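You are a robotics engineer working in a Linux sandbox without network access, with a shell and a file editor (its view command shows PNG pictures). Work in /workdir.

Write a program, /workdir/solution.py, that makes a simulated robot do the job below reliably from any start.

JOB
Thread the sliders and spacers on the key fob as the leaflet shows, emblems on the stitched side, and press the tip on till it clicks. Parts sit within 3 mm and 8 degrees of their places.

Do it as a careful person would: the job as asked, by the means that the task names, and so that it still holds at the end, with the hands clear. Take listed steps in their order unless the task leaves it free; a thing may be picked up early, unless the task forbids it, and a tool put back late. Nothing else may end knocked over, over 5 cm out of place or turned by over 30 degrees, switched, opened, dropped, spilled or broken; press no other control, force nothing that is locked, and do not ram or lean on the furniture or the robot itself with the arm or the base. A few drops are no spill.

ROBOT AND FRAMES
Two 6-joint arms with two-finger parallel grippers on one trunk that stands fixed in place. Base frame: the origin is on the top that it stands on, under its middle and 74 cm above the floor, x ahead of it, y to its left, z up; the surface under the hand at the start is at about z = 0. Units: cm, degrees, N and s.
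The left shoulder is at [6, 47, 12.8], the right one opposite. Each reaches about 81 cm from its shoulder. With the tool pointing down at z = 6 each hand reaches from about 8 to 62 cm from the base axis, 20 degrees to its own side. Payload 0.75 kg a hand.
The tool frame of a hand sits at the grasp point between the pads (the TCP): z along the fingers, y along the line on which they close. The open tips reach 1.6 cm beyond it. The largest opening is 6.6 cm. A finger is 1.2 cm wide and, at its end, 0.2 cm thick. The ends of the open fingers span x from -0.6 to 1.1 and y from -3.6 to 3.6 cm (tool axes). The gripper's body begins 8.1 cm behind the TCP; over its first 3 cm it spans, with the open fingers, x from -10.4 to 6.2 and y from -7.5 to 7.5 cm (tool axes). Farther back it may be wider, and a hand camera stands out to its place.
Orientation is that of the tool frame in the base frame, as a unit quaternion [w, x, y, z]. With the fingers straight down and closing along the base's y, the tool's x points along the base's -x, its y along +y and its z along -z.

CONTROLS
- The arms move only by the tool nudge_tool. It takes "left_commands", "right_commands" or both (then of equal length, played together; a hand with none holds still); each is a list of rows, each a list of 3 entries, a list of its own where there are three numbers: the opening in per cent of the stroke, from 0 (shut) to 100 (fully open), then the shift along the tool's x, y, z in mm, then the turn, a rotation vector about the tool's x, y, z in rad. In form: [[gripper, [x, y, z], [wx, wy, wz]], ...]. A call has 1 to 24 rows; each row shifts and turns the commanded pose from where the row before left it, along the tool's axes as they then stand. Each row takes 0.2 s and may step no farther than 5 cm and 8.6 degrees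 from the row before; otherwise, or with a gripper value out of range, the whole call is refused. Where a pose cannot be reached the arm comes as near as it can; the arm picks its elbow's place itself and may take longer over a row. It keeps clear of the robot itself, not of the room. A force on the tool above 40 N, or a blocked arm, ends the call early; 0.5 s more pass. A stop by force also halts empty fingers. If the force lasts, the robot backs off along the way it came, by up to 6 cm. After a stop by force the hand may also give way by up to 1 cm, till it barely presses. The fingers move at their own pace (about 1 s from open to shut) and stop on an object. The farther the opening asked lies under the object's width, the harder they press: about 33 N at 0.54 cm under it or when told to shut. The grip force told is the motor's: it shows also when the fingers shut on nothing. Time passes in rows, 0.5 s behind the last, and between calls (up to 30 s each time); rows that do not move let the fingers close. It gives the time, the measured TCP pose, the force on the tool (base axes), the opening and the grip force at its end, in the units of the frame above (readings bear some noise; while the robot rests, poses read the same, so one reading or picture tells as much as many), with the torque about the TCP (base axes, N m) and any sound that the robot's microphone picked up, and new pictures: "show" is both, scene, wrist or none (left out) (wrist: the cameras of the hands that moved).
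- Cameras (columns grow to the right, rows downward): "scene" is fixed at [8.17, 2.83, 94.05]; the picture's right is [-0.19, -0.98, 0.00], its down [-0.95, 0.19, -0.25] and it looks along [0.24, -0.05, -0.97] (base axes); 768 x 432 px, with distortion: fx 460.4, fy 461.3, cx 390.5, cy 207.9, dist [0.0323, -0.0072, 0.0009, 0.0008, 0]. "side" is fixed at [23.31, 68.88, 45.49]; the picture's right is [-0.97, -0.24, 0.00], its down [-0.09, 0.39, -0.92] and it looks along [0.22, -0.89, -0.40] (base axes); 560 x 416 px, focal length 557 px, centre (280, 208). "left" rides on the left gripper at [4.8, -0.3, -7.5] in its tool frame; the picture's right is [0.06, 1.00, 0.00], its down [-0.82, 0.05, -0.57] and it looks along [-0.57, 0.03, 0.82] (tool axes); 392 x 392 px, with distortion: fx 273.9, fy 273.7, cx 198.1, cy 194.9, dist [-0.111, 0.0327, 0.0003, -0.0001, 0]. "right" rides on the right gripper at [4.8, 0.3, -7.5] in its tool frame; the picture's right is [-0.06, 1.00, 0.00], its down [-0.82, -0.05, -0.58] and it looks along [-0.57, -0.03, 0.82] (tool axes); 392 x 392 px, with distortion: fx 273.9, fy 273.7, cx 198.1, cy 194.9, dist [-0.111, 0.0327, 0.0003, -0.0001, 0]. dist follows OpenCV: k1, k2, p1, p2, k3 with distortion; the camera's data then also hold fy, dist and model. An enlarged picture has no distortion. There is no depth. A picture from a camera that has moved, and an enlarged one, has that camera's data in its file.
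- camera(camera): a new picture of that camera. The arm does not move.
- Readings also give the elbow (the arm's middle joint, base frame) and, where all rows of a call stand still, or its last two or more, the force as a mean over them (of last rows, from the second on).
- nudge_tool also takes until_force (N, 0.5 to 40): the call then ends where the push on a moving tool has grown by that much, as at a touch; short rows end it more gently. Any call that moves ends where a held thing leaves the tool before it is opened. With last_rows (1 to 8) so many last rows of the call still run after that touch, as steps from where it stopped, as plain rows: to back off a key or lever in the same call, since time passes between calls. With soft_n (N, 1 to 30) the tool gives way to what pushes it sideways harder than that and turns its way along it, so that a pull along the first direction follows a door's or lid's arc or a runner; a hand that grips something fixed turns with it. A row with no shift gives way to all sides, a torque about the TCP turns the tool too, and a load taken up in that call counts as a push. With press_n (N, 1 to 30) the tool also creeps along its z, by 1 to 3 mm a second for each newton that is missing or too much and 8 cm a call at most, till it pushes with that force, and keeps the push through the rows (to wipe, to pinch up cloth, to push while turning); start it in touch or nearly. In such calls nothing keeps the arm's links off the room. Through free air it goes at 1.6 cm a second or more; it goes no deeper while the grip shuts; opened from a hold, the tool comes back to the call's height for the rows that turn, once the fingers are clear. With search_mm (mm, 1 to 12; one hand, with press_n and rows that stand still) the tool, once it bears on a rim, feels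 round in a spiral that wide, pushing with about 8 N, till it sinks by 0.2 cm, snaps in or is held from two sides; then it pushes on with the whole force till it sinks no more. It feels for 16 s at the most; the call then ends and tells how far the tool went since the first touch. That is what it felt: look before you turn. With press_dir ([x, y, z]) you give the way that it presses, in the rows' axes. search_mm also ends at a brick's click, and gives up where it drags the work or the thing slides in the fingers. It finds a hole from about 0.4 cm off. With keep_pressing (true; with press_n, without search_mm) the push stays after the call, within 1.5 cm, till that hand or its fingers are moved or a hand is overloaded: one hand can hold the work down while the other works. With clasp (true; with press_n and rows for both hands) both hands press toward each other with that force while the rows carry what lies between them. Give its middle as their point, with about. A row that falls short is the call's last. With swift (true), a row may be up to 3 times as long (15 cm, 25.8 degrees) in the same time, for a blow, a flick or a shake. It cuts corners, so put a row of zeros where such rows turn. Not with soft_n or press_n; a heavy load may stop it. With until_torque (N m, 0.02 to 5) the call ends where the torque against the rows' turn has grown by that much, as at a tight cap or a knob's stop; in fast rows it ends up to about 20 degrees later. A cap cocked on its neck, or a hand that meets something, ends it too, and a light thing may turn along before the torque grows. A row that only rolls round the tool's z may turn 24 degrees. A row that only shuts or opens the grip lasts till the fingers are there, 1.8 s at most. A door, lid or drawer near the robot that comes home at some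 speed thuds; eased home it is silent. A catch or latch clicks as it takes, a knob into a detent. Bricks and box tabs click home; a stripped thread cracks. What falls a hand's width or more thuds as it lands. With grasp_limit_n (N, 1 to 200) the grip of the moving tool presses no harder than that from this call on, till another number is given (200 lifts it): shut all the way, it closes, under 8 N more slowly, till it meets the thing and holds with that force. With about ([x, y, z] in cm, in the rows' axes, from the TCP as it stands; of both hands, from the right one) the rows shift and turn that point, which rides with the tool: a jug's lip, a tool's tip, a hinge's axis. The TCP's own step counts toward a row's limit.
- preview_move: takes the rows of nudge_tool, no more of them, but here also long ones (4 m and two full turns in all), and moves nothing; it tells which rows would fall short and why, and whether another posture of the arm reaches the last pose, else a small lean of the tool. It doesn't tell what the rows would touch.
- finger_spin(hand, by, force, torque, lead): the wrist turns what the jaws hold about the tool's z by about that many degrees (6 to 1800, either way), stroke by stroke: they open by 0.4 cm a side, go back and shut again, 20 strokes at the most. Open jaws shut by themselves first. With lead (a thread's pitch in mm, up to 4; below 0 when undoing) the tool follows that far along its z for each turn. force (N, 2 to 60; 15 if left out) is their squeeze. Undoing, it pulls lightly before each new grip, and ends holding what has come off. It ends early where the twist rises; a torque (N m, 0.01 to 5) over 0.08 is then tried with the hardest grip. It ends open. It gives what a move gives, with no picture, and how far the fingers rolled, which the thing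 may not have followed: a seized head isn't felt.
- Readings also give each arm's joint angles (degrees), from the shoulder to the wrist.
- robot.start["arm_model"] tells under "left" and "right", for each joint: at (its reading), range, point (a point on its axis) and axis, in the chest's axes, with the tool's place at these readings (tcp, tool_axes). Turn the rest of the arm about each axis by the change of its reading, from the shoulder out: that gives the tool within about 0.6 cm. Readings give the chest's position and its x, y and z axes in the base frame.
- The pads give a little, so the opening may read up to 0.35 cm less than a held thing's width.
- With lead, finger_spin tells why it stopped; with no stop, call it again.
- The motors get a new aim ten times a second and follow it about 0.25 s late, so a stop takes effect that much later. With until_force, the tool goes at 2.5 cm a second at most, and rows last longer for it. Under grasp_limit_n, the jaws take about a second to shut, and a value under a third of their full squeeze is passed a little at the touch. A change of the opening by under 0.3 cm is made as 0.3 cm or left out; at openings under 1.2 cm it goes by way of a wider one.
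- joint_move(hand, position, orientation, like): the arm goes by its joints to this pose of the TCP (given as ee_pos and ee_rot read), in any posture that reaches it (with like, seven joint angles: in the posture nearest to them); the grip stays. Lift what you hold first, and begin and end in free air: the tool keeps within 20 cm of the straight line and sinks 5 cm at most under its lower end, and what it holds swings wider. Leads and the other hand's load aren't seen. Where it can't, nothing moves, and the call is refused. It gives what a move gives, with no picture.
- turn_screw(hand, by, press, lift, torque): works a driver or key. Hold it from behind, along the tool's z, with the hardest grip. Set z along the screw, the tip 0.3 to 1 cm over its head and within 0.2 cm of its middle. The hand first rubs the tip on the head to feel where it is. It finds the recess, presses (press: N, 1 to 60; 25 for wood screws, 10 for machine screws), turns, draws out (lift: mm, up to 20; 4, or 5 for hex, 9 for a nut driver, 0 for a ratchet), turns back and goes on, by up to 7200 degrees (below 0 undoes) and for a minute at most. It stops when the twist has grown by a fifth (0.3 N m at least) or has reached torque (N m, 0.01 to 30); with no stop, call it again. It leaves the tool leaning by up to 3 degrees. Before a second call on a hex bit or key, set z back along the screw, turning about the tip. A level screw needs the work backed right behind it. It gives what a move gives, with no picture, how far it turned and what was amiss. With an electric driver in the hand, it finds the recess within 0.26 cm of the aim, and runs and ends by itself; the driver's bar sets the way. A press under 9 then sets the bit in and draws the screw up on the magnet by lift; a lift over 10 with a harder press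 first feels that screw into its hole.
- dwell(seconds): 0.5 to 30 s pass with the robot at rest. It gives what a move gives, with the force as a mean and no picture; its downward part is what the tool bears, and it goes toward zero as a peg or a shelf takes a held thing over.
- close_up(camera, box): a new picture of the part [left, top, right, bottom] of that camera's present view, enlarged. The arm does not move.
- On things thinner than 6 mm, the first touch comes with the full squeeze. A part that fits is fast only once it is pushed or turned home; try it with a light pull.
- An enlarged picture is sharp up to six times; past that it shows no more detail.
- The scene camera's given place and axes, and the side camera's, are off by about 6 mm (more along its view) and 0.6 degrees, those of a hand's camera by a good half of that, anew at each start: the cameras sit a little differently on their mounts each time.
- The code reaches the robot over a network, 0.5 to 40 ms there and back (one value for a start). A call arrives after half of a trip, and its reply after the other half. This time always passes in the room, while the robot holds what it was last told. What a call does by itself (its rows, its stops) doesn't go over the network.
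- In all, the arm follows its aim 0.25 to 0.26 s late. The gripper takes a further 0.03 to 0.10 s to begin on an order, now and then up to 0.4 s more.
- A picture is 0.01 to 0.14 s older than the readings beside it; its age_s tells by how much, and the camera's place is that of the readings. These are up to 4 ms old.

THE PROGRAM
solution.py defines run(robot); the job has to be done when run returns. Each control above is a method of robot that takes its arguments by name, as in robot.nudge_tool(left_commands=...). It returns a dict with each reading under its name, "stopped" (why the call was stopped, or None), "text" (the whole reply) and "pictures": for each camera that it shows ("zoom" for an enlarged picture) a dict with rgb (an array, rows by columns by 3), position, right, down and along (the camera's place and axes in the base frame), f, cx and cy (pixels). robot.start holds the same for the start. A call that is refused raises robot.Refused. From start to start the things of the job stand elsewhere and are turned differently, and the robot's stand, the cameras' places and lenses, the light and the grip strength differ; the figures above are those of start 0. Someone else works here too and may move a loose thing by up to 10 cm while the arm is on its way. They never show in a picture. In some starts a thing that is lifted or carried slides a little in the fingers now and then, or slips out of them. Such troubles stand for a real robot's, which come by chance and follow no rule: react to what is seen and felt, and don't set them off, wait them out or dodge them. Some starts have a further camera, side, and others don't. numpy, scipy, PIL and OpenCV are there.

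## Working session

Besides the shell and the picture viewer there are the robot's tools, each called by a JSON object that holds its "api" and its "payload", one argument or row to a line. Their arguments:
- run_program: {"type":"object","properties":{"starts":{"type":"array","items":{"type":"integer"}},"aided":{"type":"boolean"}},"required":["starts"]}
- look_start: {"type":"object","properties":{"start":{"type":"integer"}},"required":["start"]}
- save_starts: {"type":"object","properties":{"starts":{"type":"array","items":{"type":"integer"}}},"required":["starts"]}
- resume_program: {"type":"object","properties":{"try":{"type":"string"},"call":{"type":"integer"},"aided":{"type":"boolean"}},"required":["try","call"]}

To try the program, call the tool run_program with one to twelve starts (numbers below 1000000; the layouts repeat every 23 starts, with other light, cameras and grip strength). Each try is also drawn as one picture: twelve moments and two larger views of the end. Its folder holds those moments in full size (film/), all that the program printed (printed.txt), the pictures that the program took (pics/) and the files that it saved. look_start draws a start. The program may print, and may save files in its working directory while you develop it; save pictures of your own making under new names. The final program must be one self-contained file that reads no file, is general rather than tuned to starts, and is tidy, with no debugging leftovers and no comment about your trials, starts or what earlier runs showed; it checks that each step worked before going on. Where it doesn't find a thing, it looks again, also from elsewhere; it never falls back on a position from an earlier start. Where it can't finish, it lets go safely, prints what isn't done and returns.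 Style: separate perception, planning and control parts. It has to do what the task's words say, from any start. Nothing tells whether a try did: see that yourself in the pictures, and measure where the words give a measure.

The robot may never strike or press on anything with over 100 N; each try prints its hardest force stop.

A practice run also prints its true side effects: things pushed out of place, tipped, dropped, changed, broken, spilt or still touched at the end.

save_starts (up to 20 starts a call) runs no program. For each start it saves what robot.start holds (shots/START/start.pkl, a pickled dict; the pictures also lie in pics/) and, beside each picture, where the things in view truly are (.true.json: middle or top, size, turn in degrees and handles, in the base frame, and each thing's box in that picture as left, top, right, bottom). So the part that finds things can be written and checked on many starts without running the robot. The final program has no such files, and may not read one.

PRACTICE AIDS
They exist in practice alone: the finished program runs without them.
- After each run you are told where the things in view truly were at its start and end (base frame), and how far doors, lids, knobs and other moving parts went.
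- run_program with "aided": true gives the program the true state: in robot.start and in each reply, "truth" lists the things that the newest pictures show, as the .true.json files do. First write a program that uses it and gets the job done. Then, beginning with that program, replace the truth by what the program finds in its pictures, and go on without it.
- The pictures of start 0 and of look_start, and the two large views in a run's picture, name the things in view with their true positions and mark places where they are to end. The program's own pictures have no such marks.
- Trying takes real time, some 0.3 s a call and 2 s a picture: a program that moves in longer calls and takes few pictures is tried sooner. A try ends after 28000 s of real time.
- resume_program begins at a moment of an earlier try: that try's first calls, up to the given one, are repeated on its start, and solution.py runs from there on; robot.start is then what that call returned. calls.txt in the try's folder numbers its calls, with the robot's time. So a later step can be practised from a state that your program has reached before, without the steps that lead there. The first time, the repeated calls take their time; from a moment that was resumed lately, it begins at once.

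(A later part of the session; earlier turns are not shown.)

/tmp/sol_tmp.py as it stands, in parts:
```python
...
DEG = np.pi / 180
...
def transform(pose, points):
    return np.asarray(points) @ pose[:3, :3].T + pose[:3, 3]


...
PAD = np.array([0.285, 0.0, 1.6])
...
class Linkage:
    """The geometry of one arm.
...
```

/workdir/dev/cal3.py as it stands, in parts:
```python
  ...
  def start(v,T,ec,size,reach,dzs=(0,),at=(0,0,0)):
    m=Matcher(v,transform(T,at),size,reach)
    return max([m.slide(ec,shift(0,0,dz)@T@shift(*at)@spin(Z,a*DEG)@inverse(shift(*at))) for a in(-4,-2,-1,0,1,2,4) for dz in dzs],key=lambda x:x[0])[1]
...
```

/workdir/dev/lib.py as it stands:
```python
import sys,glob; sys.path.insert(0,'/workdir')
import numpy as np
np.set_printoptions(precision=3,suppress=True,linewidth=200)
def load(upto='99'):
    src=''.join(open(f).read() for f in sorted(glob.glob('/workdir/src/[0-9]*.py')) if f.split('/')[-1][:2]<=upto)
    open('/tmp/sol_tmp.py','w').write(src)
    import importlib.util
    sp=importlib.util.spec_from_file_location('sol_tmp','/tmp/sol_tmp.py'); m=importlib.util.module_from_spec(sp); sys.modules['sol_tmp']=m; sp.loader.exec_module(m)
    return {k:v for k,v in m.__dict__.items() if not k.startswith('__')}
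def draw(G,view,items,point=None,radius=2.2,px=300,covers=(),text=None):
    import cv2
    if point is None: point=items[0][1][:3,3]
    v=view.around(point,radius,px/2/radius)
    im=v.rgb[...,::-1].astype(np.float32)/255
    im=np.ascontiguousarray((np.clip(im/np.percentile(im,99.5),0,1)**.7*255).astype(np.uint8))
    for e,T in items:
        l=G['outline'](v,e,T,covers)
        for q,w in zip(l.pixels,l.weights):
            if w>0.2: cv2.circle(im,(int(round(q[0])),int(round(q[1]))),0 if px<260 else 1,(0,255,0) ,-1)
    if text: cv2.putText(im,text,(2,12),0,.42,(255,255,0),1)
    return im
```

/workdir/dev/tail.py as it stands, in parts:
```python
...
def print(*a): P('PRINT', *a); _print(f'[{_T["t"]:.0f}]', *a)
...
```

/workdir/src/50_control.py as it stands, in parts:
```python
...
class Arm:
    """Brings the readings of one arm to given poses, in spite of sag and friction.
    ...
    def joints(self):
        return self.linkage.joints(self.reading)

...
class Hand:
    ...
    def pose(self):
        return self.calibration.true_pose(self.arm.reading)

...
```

{"api": "run_program", "payload": {
  "starts": [1,7,3,8],
  "aided": true
}}

```text
start 1: the program ran to its end; ended at 1142 s after 890 calls; force stops 0; side effects: none; picture: runs/014_start1/film.png
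truly, at the start (base frame, cm): slider key fob middle [32.7, 3.7, 2.0], turned 90.0 degrees; blue slider middle [36.8, -13.2, 2.0], turned 38.0 degrees; brass spacer middle [49.3, -9.5, 2.0], turned 56.0 degrees; white slider middle [49.3, 19.1, 2.0], turned -88.0 degrees; brass spacer middle [42.8, -8.2, 2.0], turned -105.0 degrees; red slider middle [43.9, 6.5, 2.0], turned -70.0 degrees; brass spacer middle [32.8, 19.3, 2.0], turned 120.0 degrees; yellow slider middle [46.7, 11.1, 2.0], turned 7.0 degrees; brass spacer middle [45.3, 1.9, 2.0], turned -99.0 degrees; green slider middle [26.8, 27.6, 2.0], turned -36.0 degrees; silver strap tip middle [29.2, -14.9, 2.0], turned -90.0 degrees; key fob board middle [35.7, 2.2, 0.7], turned -90.0 degrees; key fob leaflet middle [65.8, -2.3, 13.3], turned -93.0 degrees
truly, at the end (base frame, cm): slider key fob middle [34.2, 4.3, 2.0], turned 95.0 degrees; blue slider middle [34.1, 6.0, 2.0], turned 95.0 degrees; brass spacer middle [34.2, 4.9, 2.0], turned 95.0 degrees; white slider middle [34.3, 3.8, 2.0], turned -85.0 degrees; brass spacer middle [34.8, -2.0, 2.0], turned -85.0 degrees; red slider middle [34.5, 1.5, 2.0], turned -84.0 degrees; brass spacer middle [34.4, 2.7, 2.0], turned 95.0 degrees; yellow slider middle [34.7, -0.9, 2.0], turned 95.0 degrees; brass spacer middle [34.6, 0.3, 2.0], turned -85.0 degrees; green slider middle [34.9, -3.2, 2.0], turned -85.0 degrees; silver strap tip middle [29.1, -14.6, 2.0], turned -89.0 degrees; yellow duster middle [31.2, 55.9, 2.3], its own corners [[42.1, 58.5, 0.2], [32.7, 56.9, 0.1], [23.5, 46.8, 0.1], [33.2, 58.8, 6.2]], 20% lying open
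[257] Looking again, as the blue slider does not go on the strap.
[411] Looking again, as the brass spacer does not go on the strap.
[523] Looking again, as the brass spacer does not go on the strap.
[981] Looking again, as the silver tip does not go on the strap.
[1118] Looking again, as the silver tip does not go on the strap.
[1142] threaded 9 sim 1141.7 cpu 350 real 3639 looks 211 calls 890

start 7: the program ran to its end; ended at 373 s after 272 calls; force stops 5, the hardest at 46 N; side effects: none; picture: runs/014_start7/film.png
truly, at the start (base frame, cm): slider key fob middle [30.8, 3.7, 2.0], turned 89.0 degrees; blue slider middle [42.8, 5.2, 2.0], turned -136.0 degrees; brass spacer middle [45.2, -1.2, 2.0], turned -62.0 degrees; white slider middle [37.8, -9.2, 2.0], turned 157.0 degrees; brass spacer middle [45.3, -16.6, 2.0], turned 123.0 degrees; red slider middle [42.3, -5.7, 2.0], turned 63.0 degrees; brass spacer middle [32.0, 17.5, 2.0], turned 94.0 degrees; yellow slider middle [36.2, 0.9, 2.0], turned -35.0 degrees; brass spacer middle [47.5, 5.3, 2.0], turned -176.0 degrees; green slider middle [34.9, 31.7, 2.0], turned -126.0 degrees; silver strap tip middle [27.0, -14.7, 2.0], turned -91.0 degrees; key fob board middle [33.8, 2.2, 0.7], turned -91.0 degrees; key fob leaflet middle [66.9, -1.0, 13.3], turned -90.0 degrees
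truly, at the end (base frame, cm): slider key fob middle [33.6, 6.1, 2.0], turned 92.0 degrees; blue slider middle [43.3, 6.9, 2.0], turned -138.0 degrees; brass spacer middle [45.3, -1.2, 2.0], turned -62.0 degrees; white slider middle [37.8, -9.2, 2.0], turned 157.0 degrees; brass spacer middle [45.3, -16.6, 2.0], turned 123.0 degrees; red slider middle [42.4, -5.6, 2.0], turned 63.0 degrees; brass spacer middle [22.7, 5.6, 2.0], turned -90.0 degrees; yellow slider middle [22.6, -0.7, 2.0], turned -61.0 degrees; brass spacer middle [24.6, -4.7, 2.0], turned 149.0 degrees; green slider middle [37.7, 3.1, 2.0], turned -120.0 degrees; silver strap tip middle [27.0, -14.7, 2.0], turned -91.0 degrees; yellow duster middle [31.2, 55.9, 2.3], its own corners [[42.1, 58.5, 0.2], [32.7, 56.8, 0.1], [23.5, 46.8, 0.1], [33.3, 58.8, 6.2]], 20% lying open
[208] Looking again, as the right arm was stopped: stopped in row 1 (right hand): the force on the tool passed its limit at 40 N (the readings are from after the stop); the commanded pose is now the measured one.
[290] Looking again, as the right arm was stopped: stopped in row 1 (right hand): the force on the tool passed its limit at 40 N (the readings are from after the stop); the commanded pose is now the measured one.
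[351] Looking again, as the right arm was stopped: stopped in row 2 (right hand): the force on the tool passed its limit at 46 N (the readings are from after the stop) (hand on the other arm); the commanded pose is now the measured one.
[355] Looking again, as the left arm was stopped: stopped in row 6 (left hand): the force on the tool passed its limit at 40 N (the readings are from after the stop) (hand on the other arm); the commanded pose is now the measured one.
[357] Looking again, as the left arm was stopped: stopped in row 2 (left hand): the force on the tool passed its limit at 40 N (the readings are from after the stop) (hand on the other arm); the commanded pose is now the measured one.
[373] threaded 0 sim 373.0 cpu 62 real 820 looks 33 calls 272

start 3: the program ran to its end; ended at 689 s after 565 calls; force stops 2, the hardest at 58 N; side effects: none; picture: runs/014_start3/film.png
truly, at the start (base frame, cm): slider key fob middle [32.5, 3.0, 2.0], turned 90.0 degrees; blue slider middle [41.6, 7.1, 2.0], turned 125.0 degrees; brass spacer middle [46.4, 14.8, 2.0], turned 104.0 degrees; white slider middle [45.6, 18.5, 2.0], turned 127.0 degrees; brass spacer middle [51.2, 2.5, 0.6], turned 73.0 degrees; red slider middle [38.6, -5.9, 2.0], turned 111.0 degrees; brass spacer middle [30.4, 19.0, 2.0], turned -102.0 degrees; yellow slider middle [37.2, 18.1, 2.0], turned 152.0 degrees; brass spacer middle [38.3, -15.6, 2.0], turned -56.0 degrees; green slider middle [35.8, 30.4, 2.0], turned -80.0 degrees; silver strap tip middle [29.0, -15.5, 2.0], turned -90.0 degrees; key fob board middle [35.5, 1.5, 0.7], turned -90.0 degrees; key fob leaflet middle [65.8, 1.1, 13.3], turned -92.0 degrees
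truly, at the end (base frame, cm): slider key fob middle [35.2, 4.1, 2.0], turned 92.0 degrees; blue slider middle [28.0, -2.7, 2.0], turned 120.0 degrees; brass spacer middle [24.3, 4.3, 2.0], turned 90.0 degrees; white slider middle [24.3, 0.4, 2.0], turned 91.0 degrees; brass spacer middle [39.3, -1.5, 2.0], turned 60.0 degrees; red slider middle [39.5, -6.7, 2.0], turned 119.0 degrees; brass spacer middle [42.0, 6.2, 2.0], turned -90.0 degrees; yellow slider middle [24.5, -7.6, 2.0], turned 150.0 degrees; brass spacer middle [38.3, -15.6, 2.0], turned -56.0 degrees; green slider middle [44.4, 2.3, 2.0], turned -120.0 degrees; silver strap tip middle [29.0, -15.5, 2.0], turned -90.0 degrees; yellow duster middle [31.2, 55.9, 2.3], its own corners [[42.1, 58.5, 0.2], [32.7, 56.8, 0.1], [23.5, 46.8, 0.1], [33.3, 58.8, 6.2]], 20% lying open
[83] Looking again, as the brass spacer is not where it was.
[318] Looking again, as the blue slider does not go on the strap.
[441] Looking again, as the blue slider does not go on the strap.
[535] Looking again, as the right arm was stopped: stopped in row 1 (right hand): the force on the tool passed its limit at 58 N (the readings are from after the stop); the commanded pose is now the measured one.
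[664] Looking again, as the right arm was stopped: stopped in row 1 (right hand): the force on the tool passed its limit at 53 N (the readings are from after the stop); the commanded pose is now the measured one.
[689] threaded 0 sim 689.4 cpu 141 real 1670 looks 96 calls 565

start 8: the program ran to its end; ended at 1120 s after 869 calls; force stops 2, the hardest at 40 N; side effects: none; picture: runs/014_start8/film.png
truly, at the start (base frame, cm): slider key fob middle [32.0, 6.2, 2.0], turned 89.0 degrees; blue slider middle [39.7, 9.2, 2.0], turned -11.0 degrees; brass spacer middle [47.9, 9.1, 2.0], turned -152.0 degrees; white slider middle [43.1, 19.7, 2.0], turned 163.0 degrees; brass spacer middle [42.1, -2.1, 2.0], turned -106.0 degrees; red slider middle [36.5, -0.2, 2.0], turned 47.0 degrees; brass spacer middle [35.0, 34.5, 2.0], turned 115.0 degrees; yellow slider middle [47.4, -6.6, 2.0], turned 175.0 degrees; brass spacer middle [42.6, 0.6, 2.0], turned -81.0 degrees; green slider middle [31.1, 25.9, 2.0], turned -154.0 degrees; silver strap tip middle [28.0, -12.3, 2.0], turned -92.0 degrees; key fob board middle [35.0, 4.6, 0.7], turned -92.0 degrees; key fob leaflet middle [62.2, 13.2, 13.3], turned -92.0 degrees; yellow duster middle [31.2, 60.9, 2.3], its own corners [[42.1, 63.5, 0.2], [32.7, 61.8, 0.1], [23.5, 51.8, 0.1], [33.3, 63.8, 6.2]], 20% lying open
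truly, at the end (base frame, cm): slider key fob middle [34.1, 7.7, 1.9], turned 93.0 degrees; blue slider middle [34.2, 6.1, 2.0], turned -87.0 degrees; brass spacer middle [35.7, -1.3, 2.0], turned -69.0 degrees; white slider middle [34.3, 3.8, 2.0], turned 92.0 degrees; brass spacer middle [36.7, 3.6, 2.0], turned -89.0 degrees; red slider middle [34.7, 2.3, 2.7], turned 97.0 degrees; brass spacer middle [34.3, 4.9, 2.0], turned 93.0 degrees; yellow slider middle [34.5, 0.9, 2.7], turned -83.0 degrees; brass spacer middle [36.8, 0.1, 1.8], turned 68.0 degrees; green slider middle [36.9, -2.5, 2.1], turned -112.0 degrees; silver strap tip middle [35.9, -6.9, 2.0], turned -91.0 degrees; yellow duster middle [31.2, 60.9, 2.3], its own corners [[42.1, 63.5, 0.2], [32.7, 61.8, 0.1], [23.5, 51.8, 0.1], [33.3, 63.8, 6.2]], 20% lying open
[234] Looking again, as the right arm was stopped: stopped in row 7 (right hand): the force on the tool passed its limit at 40 N (the readings are from after the stop); the commanded pose is now the measured one.
[314] Looking again, as the right arm was stopped: stopped in row 1 (right hand): the force on the tool passed its limit at 40 N (the readings are from after the stop); the commanded pose is now the measured one.
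[513] Looking again, as the brass spacer does not go on the strap.
[1008] Looking again, as the silver tip is not where it was.
[1120] threaded 10 sim 1120.0 cpu 306 real 3348 looks 183 calls 869
```

```bash
cd /workdir; awk '/HOLD_FOB/{f=1} f' runs/014_start1/events.txt | grep -v -E "settle|emblem|sight" | cut -c1-200 | head -75
```

```text
[163 L19 c131] HOLD_FOB
[174 L20 c136]    track 0.8 len 28.2 [-0.92 -0.41  0.11] [-0.7 -0.4 -1.5]
[174 L20 c136]    learn l moved hand [0.51 0.33 0.04] [ 0.6 -0.1  1.2] thing [-0.11 -0.02  0.  ] [-0.  -0.  -0.3] err [0.05 1.61 0.32] [-1.4  0.1  2.6]
[176 L21 c138]    track 0.79 len 26.1 [-0.07 -0.07 -0.01] [-0.3  1.   0. ]
[176 L21 c138]    learn l moved hand [0.02 0.03 0.07] [ 0.2 -0.4  0. ] thing [-0.02 -0.01  0.01] [-0.1  0.1  0. ] err [0.09 1.66 0.34] [-1.1 -0.4  2.7]
[180 L21 c140]    close 2.2 2.21 33.1
[180 L21 c140] APPROACH right lean 28 open 3.7 cost 0.3 blue slider [ 35.97 -12.06   1.95]
[183 L22 c143]    learn r moved hand [-0.43 -0.17 -0.16] [-0.7  0.2  0.4] thing [0.03 0.02 0.  ] [ 0.  0. -1.] err [-0.68  0.77 -0.28] [-1.4 -0.9  3.5]
[183 L22 c143] TAKE right lean 28 open 3.7 cost 0.3 blue slider [ 36.01 -12.04   1.95]
[188 L22 c147]    close 2.3 2.24 33.2
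[190 L22 c148] THREAD
[195 L23 c152]    track 0.9 len 12.5 [ 0.03 -0.   -0.07] [-1.7 -0.6  0.2]
[195 L23 c152]    track 0.68 len 22.4 [ 0.33  2.56 -1.27] [ 0.6  0.2 -0.6]
[195 L23 c152]    learn r moved hand [-0.2  -0.66  0.65] [-0.1 -0.5  0.7] thing [ 0.05  0.09 -0.1 ] [0.4 0.1 0.1] err [-0.8   0.12  0.4 ] [-0.9 -1.8  4.1]
[195 L23 c152]   part in fob frame [-3.01  0.38  1.94] [0.9 0.1 1.6] fob z 1.89 tilt [0.9 0.3] F [1.2, 1.2, 4.1]
[199 L24 c157]    track 0.89 len 12.3 [-0.02  0.    0.03] [-0.   0.2  0.1]
[199 L24 c157]    track 0.69 len 15.1 [ 0.49  1.07 -0.04] [1.7 0.4 0.6]
[199 L24 c157]    learn r moved hand [-0.19 -0.37 -0.19] [-0.7 -0.6  0.2] thing [0.24 0.1  0.02] [-0.   0.   0.6] err [-0.98 -0.24  0.18] [-1.7 -2.4  4.2]
[199 L24 c157]   part in fob frame [-2.4   0.23  0.75] [-1.9 -2.2 -2.3] fob z 1.91 tilt [0.8 0.3] F [8.2, 6.1, 15.5]
[201 L24 c158]   TOUCH 2.22 part [-2.41  0.12  0.69] F [-7.  2. 28.] left [  7.75 -31.86   3.05] Fl [-1.  0.  5.]
[201 L25 c159]    track 0.88 len 12.4 [ 0.  0. -0.] [-0.1 -0.  -0.1]
[201 L25 c159]    track 0.83 len 16.9 [-0.28 -1.46  0.74] [-1.2 -0.6 -0.6]
[201 L25 c159]    learn r moved hand [ 0.09  0.61 -0.32] [0.2 0.5 0.1] thing [-0.14 -0.14  0.08] [-0.3 -0.1 -0.4] err [-0.88  0.37 -0.15] [-1.5 -1.9  4.2]
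[201 L25 c159]   part in fob frame [-1.65 -0.02  0.3 ] [-1.3 -3.1 -1.3] fob z 1.99 tilt [0.6 0.2] F [-1.9, -7.2, 27.7]
[204 L25 c160]   SLIDE short 0.35 dz 0.01 part [-1.66 -0.14  0.29] F [ 3. -6. 17.] left [  7.97 -31.8    3.03] Fl [0. 1. 3.]
[204 L26 c161]    track 0.89 len 12.4 [-0.01 -0.    0.02] [-0.  -0.1 -0. ]
[204 L26 c161]    track 0.68 len 17.6 [-0.05  0.86 -0.44] [-1.1 -0.3 -0.3]
[204 L26 c161]    learn r moved hand [ 0.03 -0.16  0.12] [1.  0.1 0.1] thing [-0.1   0.    0.05] [-0.5  0.1 -0.3] err [-0.85  0.21 -0.03] [-0.5 -1.7  4.3]
[204 L26 c161]   part in fob frame [-1.77 -0.17  0.36] [-1.  -4.5 -1.6] fob z 2.05 tilt [0.1 0.3] F [5.7, 3.0, 16.7]
[207 L26 c162]   SLIDE short 0.9 dz 0.02 part [-0.89 -0.41  0.35] F [-15.   6.  16.] left [  8.17 -31.83   3.13] Fl [1. 0. 3.]
[207 L27 c163]    track 0.9 len 12.4 [ 0.03  0.01 -0.05] [0.  0.  0.3]
[207 L27 c163]    track 0.75 len 14.3 [0.23 0.07 0.47] [1.  0.4 0.8]
[207 L27 c163]    learn r moved hand [-0.07 -0.03 -0.34] [-0.8 -0.1 -0.1] thing [0.18 0.07 0.08] [-0.2 -0.   0.6] err [-0.9   0.21 -0.37] [-1.3 -1.8  4.2]
[207 L27 c163]   part in fob frame [-1.09 -0.02 -0.04] [-0.5 -2.1 -2.2] fob z 2.12 tilt [-0.1  0.2] F [-6.5, -15.0, 16.1]
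[210 L27 c164]   SLIDE short -0.19 dz -0.21 part [-2.38  0.5  -0.06] F [ 9. -7.  4.] left [  7.82 -31.92   3.15] Fl [0. 1. 4.]
[211 L28 c166]    track 0.88 len 12.8 [ 0.03  0.   -0.04] [ 0.   0.1 -0.3]
[211 L28 c166]    track 0.84 len 20.6 [-0.06 -0.68 -0.03] [ 1.1 -0.1 -0. ]
[211 L28 c166]    learn r moved hand [0.02 0.28 0.05] [-0.6 -0.  -0. ] thing [-0.01 -0.17 -0.14] [ 0.6 -0.  -0. ] err [-0.87  0.51 -0.29] [-1.8 -1.7  4.2]
[211 L28 c166]   part in fob frame [-2.51  0.63  0.23] [0.3 2.8 1.3] fob z 1.98 tilt [0.5 0.2] F [-6.3, -6.5, 3.0]
[215 L29 c171]    track 0.88 len 12.6 [ 0.01  0.01 -0.01] [-0.7  0.1 -0.3]
[215 L29 c171]    track 0.81 len 23.0 [-0.   -0.36  0.22] [-1.1 -0.4 -0.3]
[215 L29 c171]    learn r moved hand [-0.01  0.09 -0.06] [0.4 0.1 0.1] thing [-0.01 -0.05  0.06] [-0.3 -0.  -0.1] err [-0.88  0.61 -0.34] [-1.3 -1.6  4.3]
[215 L29 c171]   part in fob frame [-2.19 -0.05  0.25] [ 0.5 -0.2  0.7] fob z 2.05 tilt [0.2 0.2] F [5.3, 4.1, 1.3]
[217 L29 c172]   TOUCH 2.21 part [-2.09 -0.19  0.09] F [-3. -1. 17.] left [  7.93 -31.9    3.08] Fl [-1.  0.  3.]
[217 L30 c173]    track 0.86 len 12.5 [-0.05 -0.01  0.09] [ 0.7 -0.2  0.4]
[217 L30 c173]    track 0.82 len 20.9 [-0.01 -0.3   0.13] [-2.  -0.4 -0.3]
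[217 L30 c173]    learn r moved hand [-0.01  0.07  0.02] [1.  0.1 0.1] thing [-0.02 -0.04  0.11] [-0.5 -0.  -0.2] err [-0.89  0.68 -0.31] [-0.2 -1.5  4.3]
[217 L30 c173]   part in fob frame [-1.85 -0.09 -0.07] [-0.2 -3.6 -0.1] fob z 2.15 tilt [-0.3  0.2] F [0.9, -2.7, 16.9]
[219 L30 c174]   SLIDE short 0.6 dz 0.01 part [-1.83 -0.26 -0.05] F [-5. -0. 13.] left [  7.99 -31.87   3.14] Fl [ 1. -0.  4.]
[219 L31 c175]    track 0.89 len 12.3 [-0.02 -0.01  0.04] [-0.5 -0.2 -0.4]
[219 L31 c175]    track 0.86 len 18.9 [ 0.04 -0.01  0.03] [ 2.  -0.1  0.4]
[219 L31 c175]    learn r moved hand [-0.01  0.04 -0.07] [-0.6 -0.1 -0.1] thing [ 0.04  0.01 -0.05] [ 0.4 -0.   0.2] err [-0.9   0.72 -0.38] [-0.8 -1.6  4.3]
[219 L31 c175]   part in fob frame [-1.78 -0.12 -0.08] [-0.2 -3.  -0.6] fob z 2.11 tilt [0.  0.2] F [0.1, -5.2, 12.7]
[223 L31 c176]   SLIDE short 0.68 dz 0.0 part [-0.61 -0.63 -0.08] F [-17.   8.  11.] left [  7.91 -31.92   3.09] Fl [ 1. -0.  5.]
[223 L32 c177]    track 0.89 len 12.5 [ 0.07  0.02 -0.11] [-0.2  0.4  0.1]
[223 L32 c177]    track 0.66 len 21.1 [-0.07 -0.02 -1.18] [3.1 0.9 0.2]
[223 L32 c177]    learn r moved hand [0.04 0.07 0.35] [ 0.2  0.  -0.1] thing [-0.07 -0.1  -0.19] [ 0.7  0.  -0.1] err [-0.83  0.77 -0.02] [-0.6 -1.6  4.2]
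[223 L32 c177]   part in fob frame [-0.57 -0.58  0.55] [ 0.4 -0.9 -0.3] fob z 1.92 tilt [0.7 0.2] F [-8.3, -16.9, 11.4]
[226 L32 c178]   SLIDE short -0.08 dz -0.22 part [-2.22  0.16  0.55] F [ 9. -7. -1.] left [  8.04 -31.92   3.01] Fl [0. 0. 5.]
[227 L33 c180]    track 0.88 len 12.5 [-0. -0.  0.] [ 0.2 -0.  -0.1]
[227 L33 c180]    track 0.86 len 18.2 [0.13 0.13 0.62] [-0.3 -0.3 -0.2]
[227 L33 c180]    learn r moved hand [-0.05 -0.11 -0.33] [-0.3  0.3  0.2] thing [0.08 0.14 0.2 ] [-0.7 -0.   0.1] err [-0.88  0.65 -0.34] [-0.8 -1.2  4.4]
[227 L33 c180]   part in fob frame [-2.53  0.34  0.04] [ 0.3 -0.2  0.1] fob z 2.12 tilt [0.  0.2] F [1.1, 1.3, -4.7]
[231 L34 c185]    track 0.9 len 12.6 [-0.05 -0.01  0.08] [ 0.7 -0.3  0.4]
[231 L34 c185]    track 0.85 len 22.4 [-0.03 -0.07  0.04] [ 0.6 -0.   0.1]
[231 L34 c185]    learn r moved hand [ 0.01  0.03 -0.03] [-0.4 -0.  -0.1] thing [-0.01 -0.02 -0.03] [ 0.1 -0.   0. ] err [-0.85  0.68 -0.37] [-1.2 -1.2  4.3]
[231 L34 c185]   part in fob frame [-2.12  0.07  0.34] [ 0.4  1.  -1. ] fob z 2.09 tilt [0.2 0.2] F [-4.5, -4.5, -2.1]
[233 L34 c186]   TOUCH 2.39 part [-2.26  0.09  0.15] F [ 7. -6. -2.] left [  7.96 -31.94   3.07] Fl [ 0. -0.  5.]
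[233 L35 c187]    track 0.88 len 12.7 [ 0.05  0.01 -0.09] [-0.6  0.1 -0.5]
[233 L35 c187]    track 0.81 len 25.8 [ 0.   -0.12  0.03] [-0.2 -0.1 -0. ]
[233 L35 c187]    learn r moved hand [-0.    0.03 -0.  ] [0.1 0.  0. ] thing [ 0.   -0.03  0.  ] [-0. -0.  0.] err [-0.86  0.71 -0.36] [-1.1 -1.2  4.3]
[233 L35 c187]   part in fob frame [-2.32  0.23  0.2 ] [ 0.9  1.2 -0.1] fob z 2.09 tilt [0.2 0.2] F [6.2, 7.3, -1.8]
[236 L35 c188]   SLIDE short -0.04 dz -0.17 part [-1.33 -0.3   0.02] F [-9.  6.  4.] left [  7.96 -31.94   3.07] Fl [0. 0. 4.]
[236 L36 c189]    track 0.9 len 12.4 [-0.08 -0.02  0.15] [ 0.2 -0.2  0. ]
[236 L36 c189]    track 0.85 len 20.3 [ 0.   -0.02  0.01] [0.5 0.5 0.1]
```

```bash
cd /workdir && python3 dev/show.py 014_start1 23-28 430
```

```text
(no output)
```

View /workdir/v/a.png

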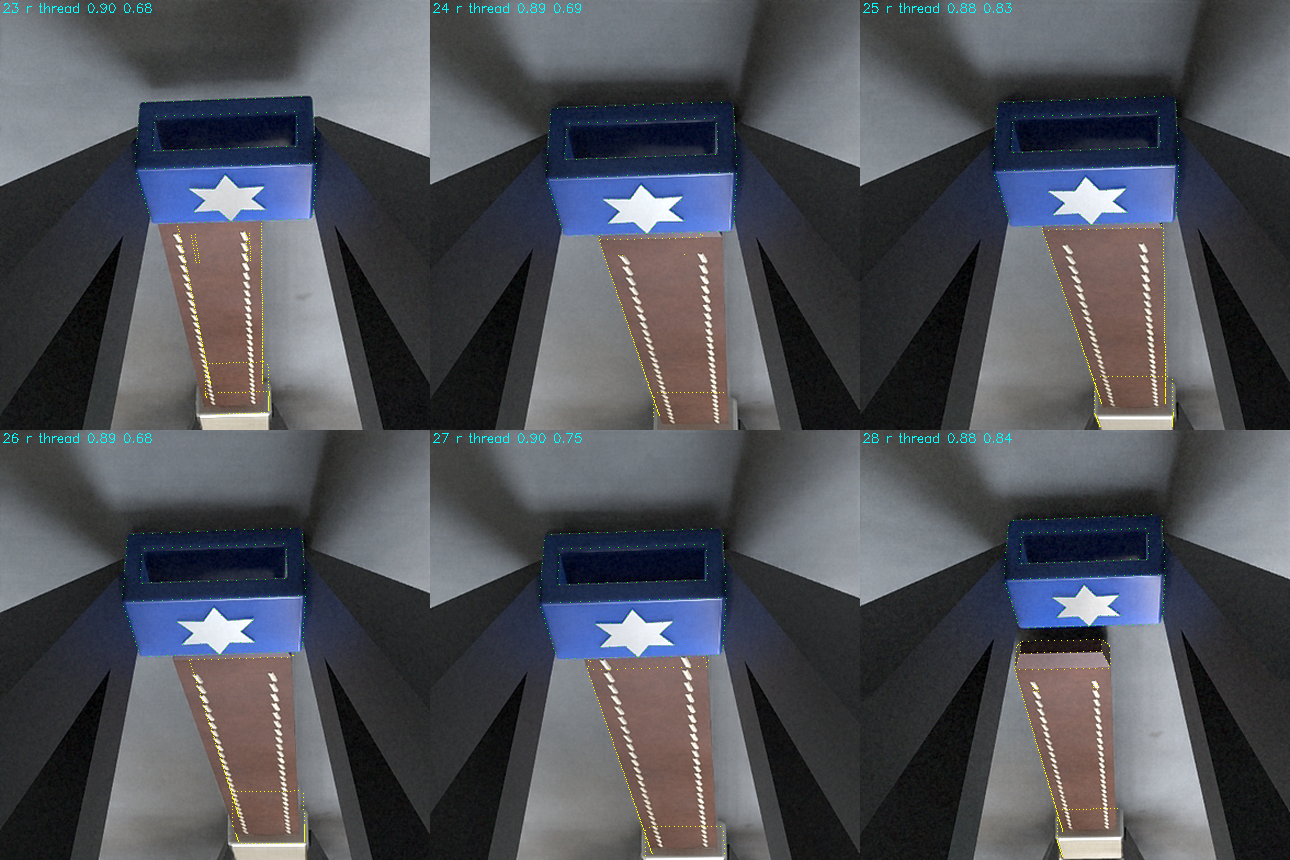

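```bash
cd /workdir && for s in 7 3 8; do echo == $s; grep -B7 -E "STOPPED" runs/014_start$s/events.txt | grep -v -E "settle|emblem|sight|learn" | cut -c1-170 | head -24; done; grep -E "TOUCH" runs/014_start1/events.txt | cut -c1-90 | awk '{print}' | head -0
```

```text
== 7
[202 L25 c152]   part in fob frame [-2.   -0.45  1.03] [-0.1  0.5 -0.5] fob z 1.83 tilt [0.7 0.6] F [-3.1, -2.4, 6.3]
[206 L26 c157]    track 0.93 len 10.6 [-0.01  0.    0.01] [-0.   0.7 -0.1]
[206 L26 c157]    track 0.7 len 14.7 [0.4  0.35 0.1 ] [-0.9 -1.6  0.1]
[206 L26 c157]   part in fob frame [-2.02 -0.06  0.87] [ 0.1 -0.7 -1.4] fob z 1.86 tilt [0.6 0.6] F [-1.6, -9.3, 25.7]
[208 L26 c158] STOPPED stopped in row 1 (right hand): the force on the tool passed its limit at 40 N (the readings are from after the stop); the commanded pose is now the
--
[282 L30 c210]   part in fob frame [-3.16  0.25  2.05] [ 2.1 -2.3 -0.5] fob z 2.01 tilt [0.2 0.4] F [0.3, 0.8, 4.4]
[287 L31 c215]    track 0.93 len 11.9 [ 0.04  0.   -0.06] [-1.  -0.  -0.7]
[287 L31 c215]    track 0.66 len 18.1 [ 0.68  0.98 -0.37] [-0.2 -0.   0.6]
[287 L31 c215]   part in fob frame [-2.2  -0.1   1.12] [ 0.1 -0.4 -0.1] fob z 1.97 tilt [0.3 0.4] F [-10.8, -25.1, 20.3]
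[290 L31 c216] STOPPED stopped in row 1 (right hand): the force on the tool passed its limit at 40 N (the readings are from after the stop); the commanded pose is now the
--
[338 L33 c250]    track 0.81 len 26.0 [0.02 0.08 0.06] [ 0.2 -0.2  0.1]
[344 L33 c255]    close 2.2 2.21 23.5
[344 L33 c255] APPROACH right lean 36 open 3.7 cost 1.9 blue slider [44.52  7.    1.95]
[351 L33 c258] STOPPED stopped in row 2 (right hand): the force on the tool passed its limit at 46 N (the readings are from after the stop) (hand on the other arm); the c
[351 L33 c258] PRINT Looking again, as the right arm was stopped: stopped in row 2 (right hand): the force on the tool passed its limit at 46 N (the readings are from aft
[351 L33 c258] FREE_FOB
[351 L33 c258] RELEASE
[355 L33 c261] STOPPED stopped in row 6 (left hand): the force on the tool passed its limit at 40 N (the readings are from after the stop) (hand on the other arm); the co
[355 L33 c261] PRINT Looking again, as the left arm was stopped: stopped in row 6 (left hand): the force on the tool passed its limit at 40 N (the readings are from after
[355 L33 c261] FREE_FOB
[357 L33 c263] STOPPED stopped in row 2 (left hand): the force on the tool passed its limit at 40 N (the readings are from after the stop) (hand on the other arm); the co
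== 3
[528 L81 c436]   part in fob frame [-2.69 -0.51  0.98] [-0.4 -0.6  0.3] fob z 1.86 tilt [0.5 0.3] F [9.2, 8.7, 4.9]
[533 L82 c441]    track 0.93 len 11.9 [-0.01 -0.    0.01] [-0.2 -0.2  0.2]
[533 L82 c441]    track 0.69 len 17.4 [ 0.52  0.53 -0.11] [-1.7 -0.2 -0.4]
[533 L82 c441]   part in fob frame [-2.38 -0.16  1.07] [-0.5 -3.1 -2.4] fob z 1.86 tilt [0.4 0.3] F [3.0, -10.8, 35.6]
[535 L82 c442] STOPPED stopped in row 1 (right hand): the force on the tool passed its limit at 58 N (the readings are from after the stop); the commanded pose is now the
--
[657 L95 c542]   part in fob frame [-2.63  0.11  0.96] [-0.3 -0.3 -0.4] fob z 1.82 tilt [0.7 0.3] F [10.2, 8.4, 2.8]
[662 L96 c547]    track 0.9 len 12.4 [ 0.    0.01 -0.01] [-0.3 -0.1 -0. ]
[662 L96 c547]    track 0.62 len 18.3 [ 0.01  0.24 -0.  ] [ 1.1 -2.5  0.4]
[662 L96 c547]   part in fob frame [-2.24 -0.46  0.87] [-0.2 -0.5  0.2] fob z 1.83 tilt [0.7 0.3] F [-2.7, -10.5, 33.2]
[664 L96 c548] STOPPED stopped in row 1 (right hand): the force on the tool passed its limit at 53 N (the readings are from after the stop); the commanded pose is now the
== 8
[229 L30 c180]   part in fob frame [-2.28 -0.81  0.84] [-2.6 -4.1 -3.2] fob z 2.02 tilt [-1.1 -0.4] F [5.7, -14.4, 33.9]
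[231 L30 c181]   SLIDE short 1.07 dz -0.01 part [-2.34 -0.7   0.82] F [-12.  -5.  19.] left [ 12.68 -32.68   3.82] Fl [ 3. -0. -0.]
[231 L31 c182]    track 0.93 len 11.6 [ 0.  0. -0.] [-0.1  0.  -0. ]
[231 L31 c182]    track 0.71 len 7.5 [-0.23 -0.81  0.86] [ 0.1 -0.3  0. ]
[231 L31 c182]   part in fob frame [-2.41 -0.86  0.41] [-2.3 -4.2 -4. ] fob z 2.16 tilt [-1.5 -0.5] F [4.6, -11.7, 19.3]
[234 L31 c183] STOPPED stopped in row 7 (right hand): the force on the tool passed its limit at 40 N (the readings are from after the stop); the commanded pose is now the
--
[307 L36 c242]   part in fob frame [-2.73  0.25  2.13] [-0.1  1.  -0.4] fob z 1.91 tilt [-0.2 -0.4] F [1.1, 2.8, 4.6]
[312 L37 c247]    track 0.89 len 11.9 [ 0.05  0.   -0.07] [-0.6  0.1 -0.3]
[312 L37 c247]    track 0.63 len 16.7 [0.37 0.92 0.01] [-0.6  0.2 -0. ]
[312 L37 c247]   part in fob frame [-2.55 -0.11  0.67] [-0.2 -1.9  0.3] fob z 1.97 tilt [-0.5 -0.4] F [-2.2, -9.2, 22.0]
[314 L37 c248] STOPPED stopped in row 1 (right hand): the force on the tool passed its limit at 40 N (the readings are from after the stop); the commanded pose is now the
```

View /workdir/runs/014_start7/film.png

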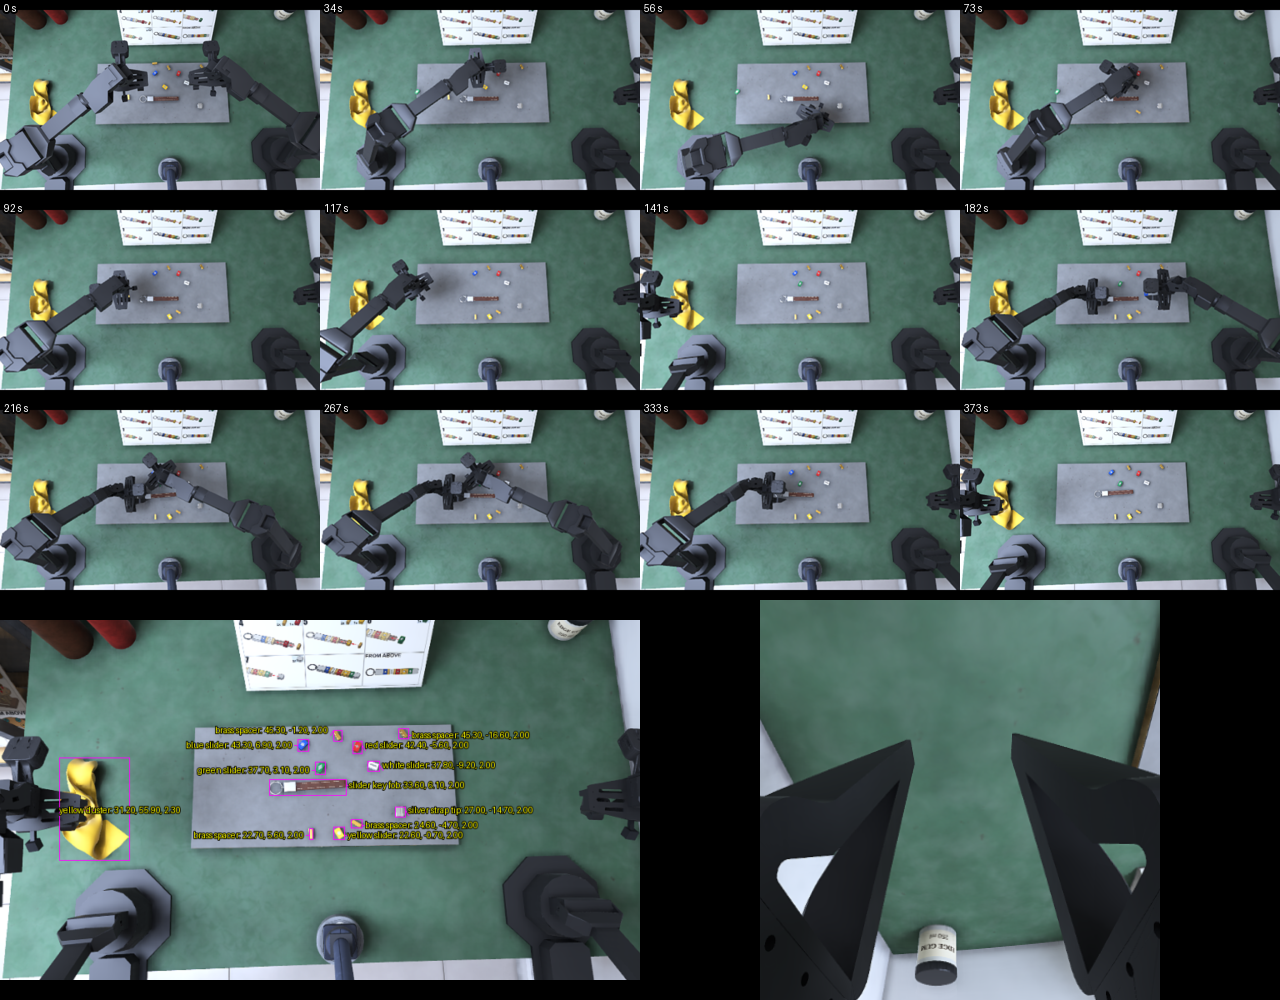

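```bash
cd /workdir/dev && cat > m1.py <<'E'
from lib import *; import show,pickle
G=load('50'); globals().update(G)
lk={h:Linkage(pickle.load(open('/workdir/shots/1/start.pkl','rb')),h) for h in ('left','right')}
def padof(h,q): return transform(lk[h].pose(q),PAD)
def rest(j,aim,sag):
    g=aim+sag; return g-np.clip(Arm.STICK*(g-j),-Arm.TRAIL,Arm.TRAIL)
def pred(m):
    q=m['q0']
    for a in lk[m['h']].joints(m['path']): q=rest(q,a,m['s0'])
    return q
if __name__=='__main__':
  M=show.log('014_start1')['moves']
  for m in M:
    if 556<m['t']<612 and m['h']=='right':
        h=m['h']; q=pred(m)
        print(f"{m['t']:.0f} {m['tag'][:6]:6} n{len(m['path']):2} moved",(padof(h,m['q1'])-padof(h,m['q0'])).round(2),'err',(padof(h,m['q1'])-padof(h,q)).round(2),'dq',((m['q1']-q)/DEG).round(2),'F',np.round(m['F']),'z',padof(h,m['q1'])[2].round(2))
E
python3 m1.py; cd ..; python3 - <<'E'
import sys; sys.path.insert(0,'dev'); import show
for s in (1,7):
    last=None
    for i,l in enumerate(show.log(f'014_start{s}')['looks']):
        f=[t for t in l['truth'] if 'key fob'==t['name'][-7:]]
        if f and (f[0]['centre'],f[0]['yaw'])!=last and i<70: last=(f[0]['centre'],f[0]['yaw']); print(s,i+1,l['tag'],last,f[0]['foot_top_z'],end=' | ')
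E
```

```text
572 approa n12 moved [ 19.69  34.92 -13.69] err [-0.11  0.55  0.25] dq [ 0.54  0.33 -1.15 -0.19  1.06  0.02] F [-8. -6.  1.] z 6.7
573 approa n 2 moved [ 0.08 -0.45 -0.94] err [-0.03  0.1   0.01] dq [ 0.14 -0.04  0.11 -0.03 -0.3   0.28] F [1. 1. 5.] z 5.76
575 take   n 3 moved [ 0.07 -0.09 -2.08] err [-0.05  0.02  0.02] dq [ 0.07 -0.02 -0.07 -0.21  0.22  0.19] F [1. 1. 4.] z 3.71
576 take   n 2 moved [ 0.02  0.   -1.49] err [-0.05  0.01  0.04] dq [ 0.06 -0.05 -0.06 -0.24  0.21  0.32] F [0. 1. 5.] z 2.22
577 take   n 2 moved [ 0.01  0.06 -0.01] err [0.01 0.12 0.08] dq [ 0.02 -0.01 -0.08  0.44 -0.06 -0.29] F [-0. -1.  6.] z 2.21
579 take   n 5 moved [0.04 0.01 3.21] err [ 0.07  0.03 -0.31] dq [-0.04  0.42  0.    0.23 -0.38 -0.52] F [ 2.  1. -7.] z 5.42
579 thread n 1 moved [0.13 0.05 0.89] err [ 0.14  0.06 -0.09] dq [-0.05  0.32 -0.32  0.03  0.01 -0.06] F [ 1.  2. -7.] z 6.31
581 thread n 6 moved [-12.27   8.13   0.4 ] err [-0.08 -0.04  0.35] dq [ 0.14 -0.66  0.35 -0.26 -0.22  0.45] F [-4. -5.  1.] z 6.71
583 thread n 5 moved [ 0.11  0.06 -3.13] err [ 0.   -0.    0.14] dq [-0.05 -0.26  0.27  0.4  -0.25 -0.61] F [1. 1. 3.] z 3.58
585 thread n 2 moved [ 0.32  0.05 -0.78] err [ 0.14 -0.07  0.03] dq [-0.27  0.2  -0.45 -0.12  0.65  0.41] F [-7. -7.  2.] z 2.8
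586 thread n 1 moved [-0.02  0.01 -0.01] err [ 0.12 -0.06  0.02] dq [-0.15  0.01 -0.06 -0.04  0.04  0.01] F [ 6.  6. -1.] z 2.79
586 thread n 1 moved [-0.03 -0.01 -0.01] err [ 0.09 -0.07  0.01] dq [-0.13  0.02 -0.08 -0.09  0.14  0.01] F [ 3.  3. -1.] z 2.78
588 thread n 1 moved [ 0.15  0.03 -0.43] err [ 0.07 -0.05  0.24] dq [-0.1  -0.19 -0.3  -0.42  0.55  0.14] F [-7. -6.  3.] z 2.36
591 thread n 4 moved [ 0.13  0.69 -0.  ] err [ 0.12 -0.11  0.15] dq [-0.22 -0.06 -0.31 -0.32  0.62 -0.02] F [-7. -8.  2.] z 2.37
594 thread n 6 moved [-0.02  1.32 -0.03] err [ 0.02 -0.17  0.14] dq [-0.13 -0.25  0.02 -0.39  0.42  0.1 ] F [-7. -9.  2.] z 2.36
597 thread n 7 moved [0.09 1.46 0.03] err [ 0.1  -0.12  0.19] dq [-0.23 -0.1  -0.3  -0.26  0.73 -0.07] F [-8. -8.  1.] z 2.4
599 releas n 2 moved [ 0.13  0.03 -0.05] err [ 0.16 -0.06  0.15] dq [-0.2  -0.06 -0.23 -0.16  0.33 -0.11] F [-5. -7.  1.] z 2.36
601 releas n 5 moved [-0.1  -0.25  3.49] err [-0.07 -0.23 -0.02] dq [-0.06 -0.2   0.21 -0.37  0.34  0.07] F [ 0.  1. -8.] z 5.85
603 approa n 1 moved [ 0.05 -0.05  0.52] err [ 0.06 -0.04 -0.04] dq [-0.09  0.06 -0.01  0.03  0.03 -0.33] F [ 0.  2. -6.] z 6.41
604 approa n 3 moved [-7.11 -1.15 -0.06] err [ 0.1  -0.16 -0.06] dq [-0.28 -0.07  0.25  0.32 -0.07 -0.67] F [ 7. 10. -3.] z 6.34
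605 approa n 1 moved [-0.14  0.13 -0.65] err [-0.05 -0.03 -0.02] dq [ 0.09 -0.19  0.41  0.11 -0.55  0.16] F [ 1. -0.  4.] z 5.7
606 take   n 3 moved [ 0.05 -0.21 -2.13] err [-0.01 -0.08 -0.16] dq [ 0.1   0.08  0.14 -0.46 -0.21  0.8 ] F [2. 1. 4.] z 3.58
607 take   n 1 moved [ 0.02 -0.01 -0.09] err [-0.    0.01 -0.07] dq [-0.02  0.13 -0.07  0.07  0.06 -0.22] F [-3. -4.  2.] z 3.49
608 take   n 1 moved [-0.06  0.03 -0.06] err [-0.06  0.03 -0.05] dq [-0.01  0.13 -0.08  0.25  0.17 -0.39] F [-6. -9.  1.] z 3.43
609 take   n 1 moved [0.09 0.1  0.05] err [0.05 0.12 0.06] dq [-0.01  0.09 -0.2   0.21 -0.01 -0.27] F [-6. -7.  0.] z 3.48
610 take   n 2 moved [-0.11  0.1  -1.07] err [-0.09  0.13  0.19] dq [ 0.09 -0.03 -0.41 -0.17  0.59 -0.02] F [1. 3. 5.] z 2.41
610 take   n 1 moved [-0.05 -0.05 -0.19] err [-0.14  0.08 -0.  ] dq [ 0.14  0.02  0.01  0.24  0.   -0.27] F [0. 2. 4.] z 2.22
611 take   n 1 moved [ 0.12 -0.07 -0.04] err [-0.01  0.02 -0.01] dq [ 0.06 -0.01  0.04 -0.08 -0.14 -0.02] F [-4. -3.  5.] z 2.18
1 1 None ([32.7, 3.7, 2.0], 90.0) [1.4, 2.5] | 1 22 approach ([32.7, 3.7, 2.0], -148.0) [1.4, 2.5] | 1 23 thread ([32.8, 3.7, 2.0], -151.0) [1.4, 2.5] | 1 24 thread ([32.8, 3.7, 2.0], -152.0) [1.4, 2.5] | 1 25 thread ([32.8, 3.7, 2.0], -153.0) [1.4, 2.5] | 1 27 thread ([32.9, 3.7, 2.0], -167.0) [1.4, 2.5] | 1 28 thread ([32.9, 3.7, 2.0], -142.0) [1.4, 2.5] | 1 29 thread ([32.9, 3.7, 2.0], -145.0) [1.4, 2.5] | 1 30 thread ([32.9, 3.7, 2.0], -146.0) [1.4, 2.5] | 1 31 thread ([32.9, 3.7, 2.0], -148.0) [1.4, 2.5] | 1 32 thread ([32.9, 3.8, 1.9], -165.0) [1.4, 2.5] | 1 33 thread ([32.9, 3.8, 2.0], -160.0) [1.4, 2.5] | 1 36 thread ([32.9, 3.8, 2.0], -161.0) [1.4, 2.5] | 1 37 thread ([32.9, 3.8, 1.9], -172.0) [1.4, 2.5] | 1 38 thread ([33.0, 3.8, 2.0], -165.0) [1.4, 2.5] | 1 39 thread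 ([33.0, 3.8, 2.0], -164.0) [1.4, 2.5] | 1 42 thread ([33.1, 3.9, 1.9], 180.0) [1.4, 2.5] | 1 43 hold_fob ([33.1, 3.9, 2.0], 91.0) [1.4, 2.5] | 1 45 approach ([33.2, 3.9, 2.0], 172.0) [1.4, 2.5] | 1 46 thread ([33.2, 3.8, 2.0], -180.0) [1.4, 2.5] | 1 47 thread ([33.2, 3.8, 2.0], -179.0) [1.4, 2.5] | 1 48 thread ([33.2, 3.8, 2.0], -178.0) [1.4, 2.5] | 1 49 thread ([33.2, 3.8, 2.0], -177.0) [1.4, 2.5] | 1 50 thread ([33.3, 3.8, 2.0], -176.0) [1.4, 2.5] | 1 51 thread ([33.3, 3.8, 2.0], -177.0) [1.4, 2.5] | 1 58 thread ([33.6, 4.0, 2.0], -178.0) [1.4, 2.5] | 1 59 thread ([33.5, 3.9, 2.0], -177.0) [1.4, 2.5] | 1 63 thread ([33.8, 4.1, 2.0], 178.0) [1.4, 2.5] | 1 64 thread ([33.5, 3.9, 2.0], -179.0) [1.4, 2.5] | 1 65 thread ([33.4, 3.9, 2.0], -179.0) [1.4, 2.5] | 1 66 thread ([33.4, 3.9, 2.0], -178.0) [1.4, 2.5] | 1 68 thread ([33.5, 3.9, 2.0], -156.0) [1.4, 2.6] | 1 69 thread ([33.4, 3.8, 2.0], -148.0) [1.4, 2.6] | 1 70 thread ([33.4, 3.8, 2.0], -149.0) [1.4, 2.6] | 7 1 None ([30.8, 3.7, 2.0], 89.0) [1.4, 2.5] | 7 19 approach ([30.7, 3.7, 2.0], -84.0) [1.4, 2.5] | 7 20 thread ([30.7, 3.7, 2.0], -19.0) [1.4, 2.5] | 7 21 thread ([30.8, 3.8, 2.0], -165.0) [1.4, 2.5] | 7 22 thread ([31.2, 4.1, 2.0], -111.0) [1.4, 2.5] | 7 23 thread ([31.7, 4.5, 2.0], -95.0) [1.4, 2.5] | 7 24 thread ([32.7, 5.2, 1.9], 64.0) [1.3, 2.5] | 7 25 thread ([32.2, 4.8, 1.9], 84.0) [1.3, 2.6] | 7 26 thread ([32.2, 4.8, 1.9], 86.0) [1.3, 2.6] | 7 27 hold_fob ([32.1, 4.9, 2.0], 86.0) [1.4, 2.5] | 7 29 approach ([32.3, 5.2, 2.0], -54.0) [1.4, 2.6] | 7 30 thread ([32.1, 5.1, 2.0], -9.0) [1.4, 2.5] | 7 31 thread ([32.6, 5.5, 1.9], 85.0) [1.2, 2.6] | 7 32 hold_fob ([32.9, 5.8, 2.0], 86.0) [1.4, 2.5] | 
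```

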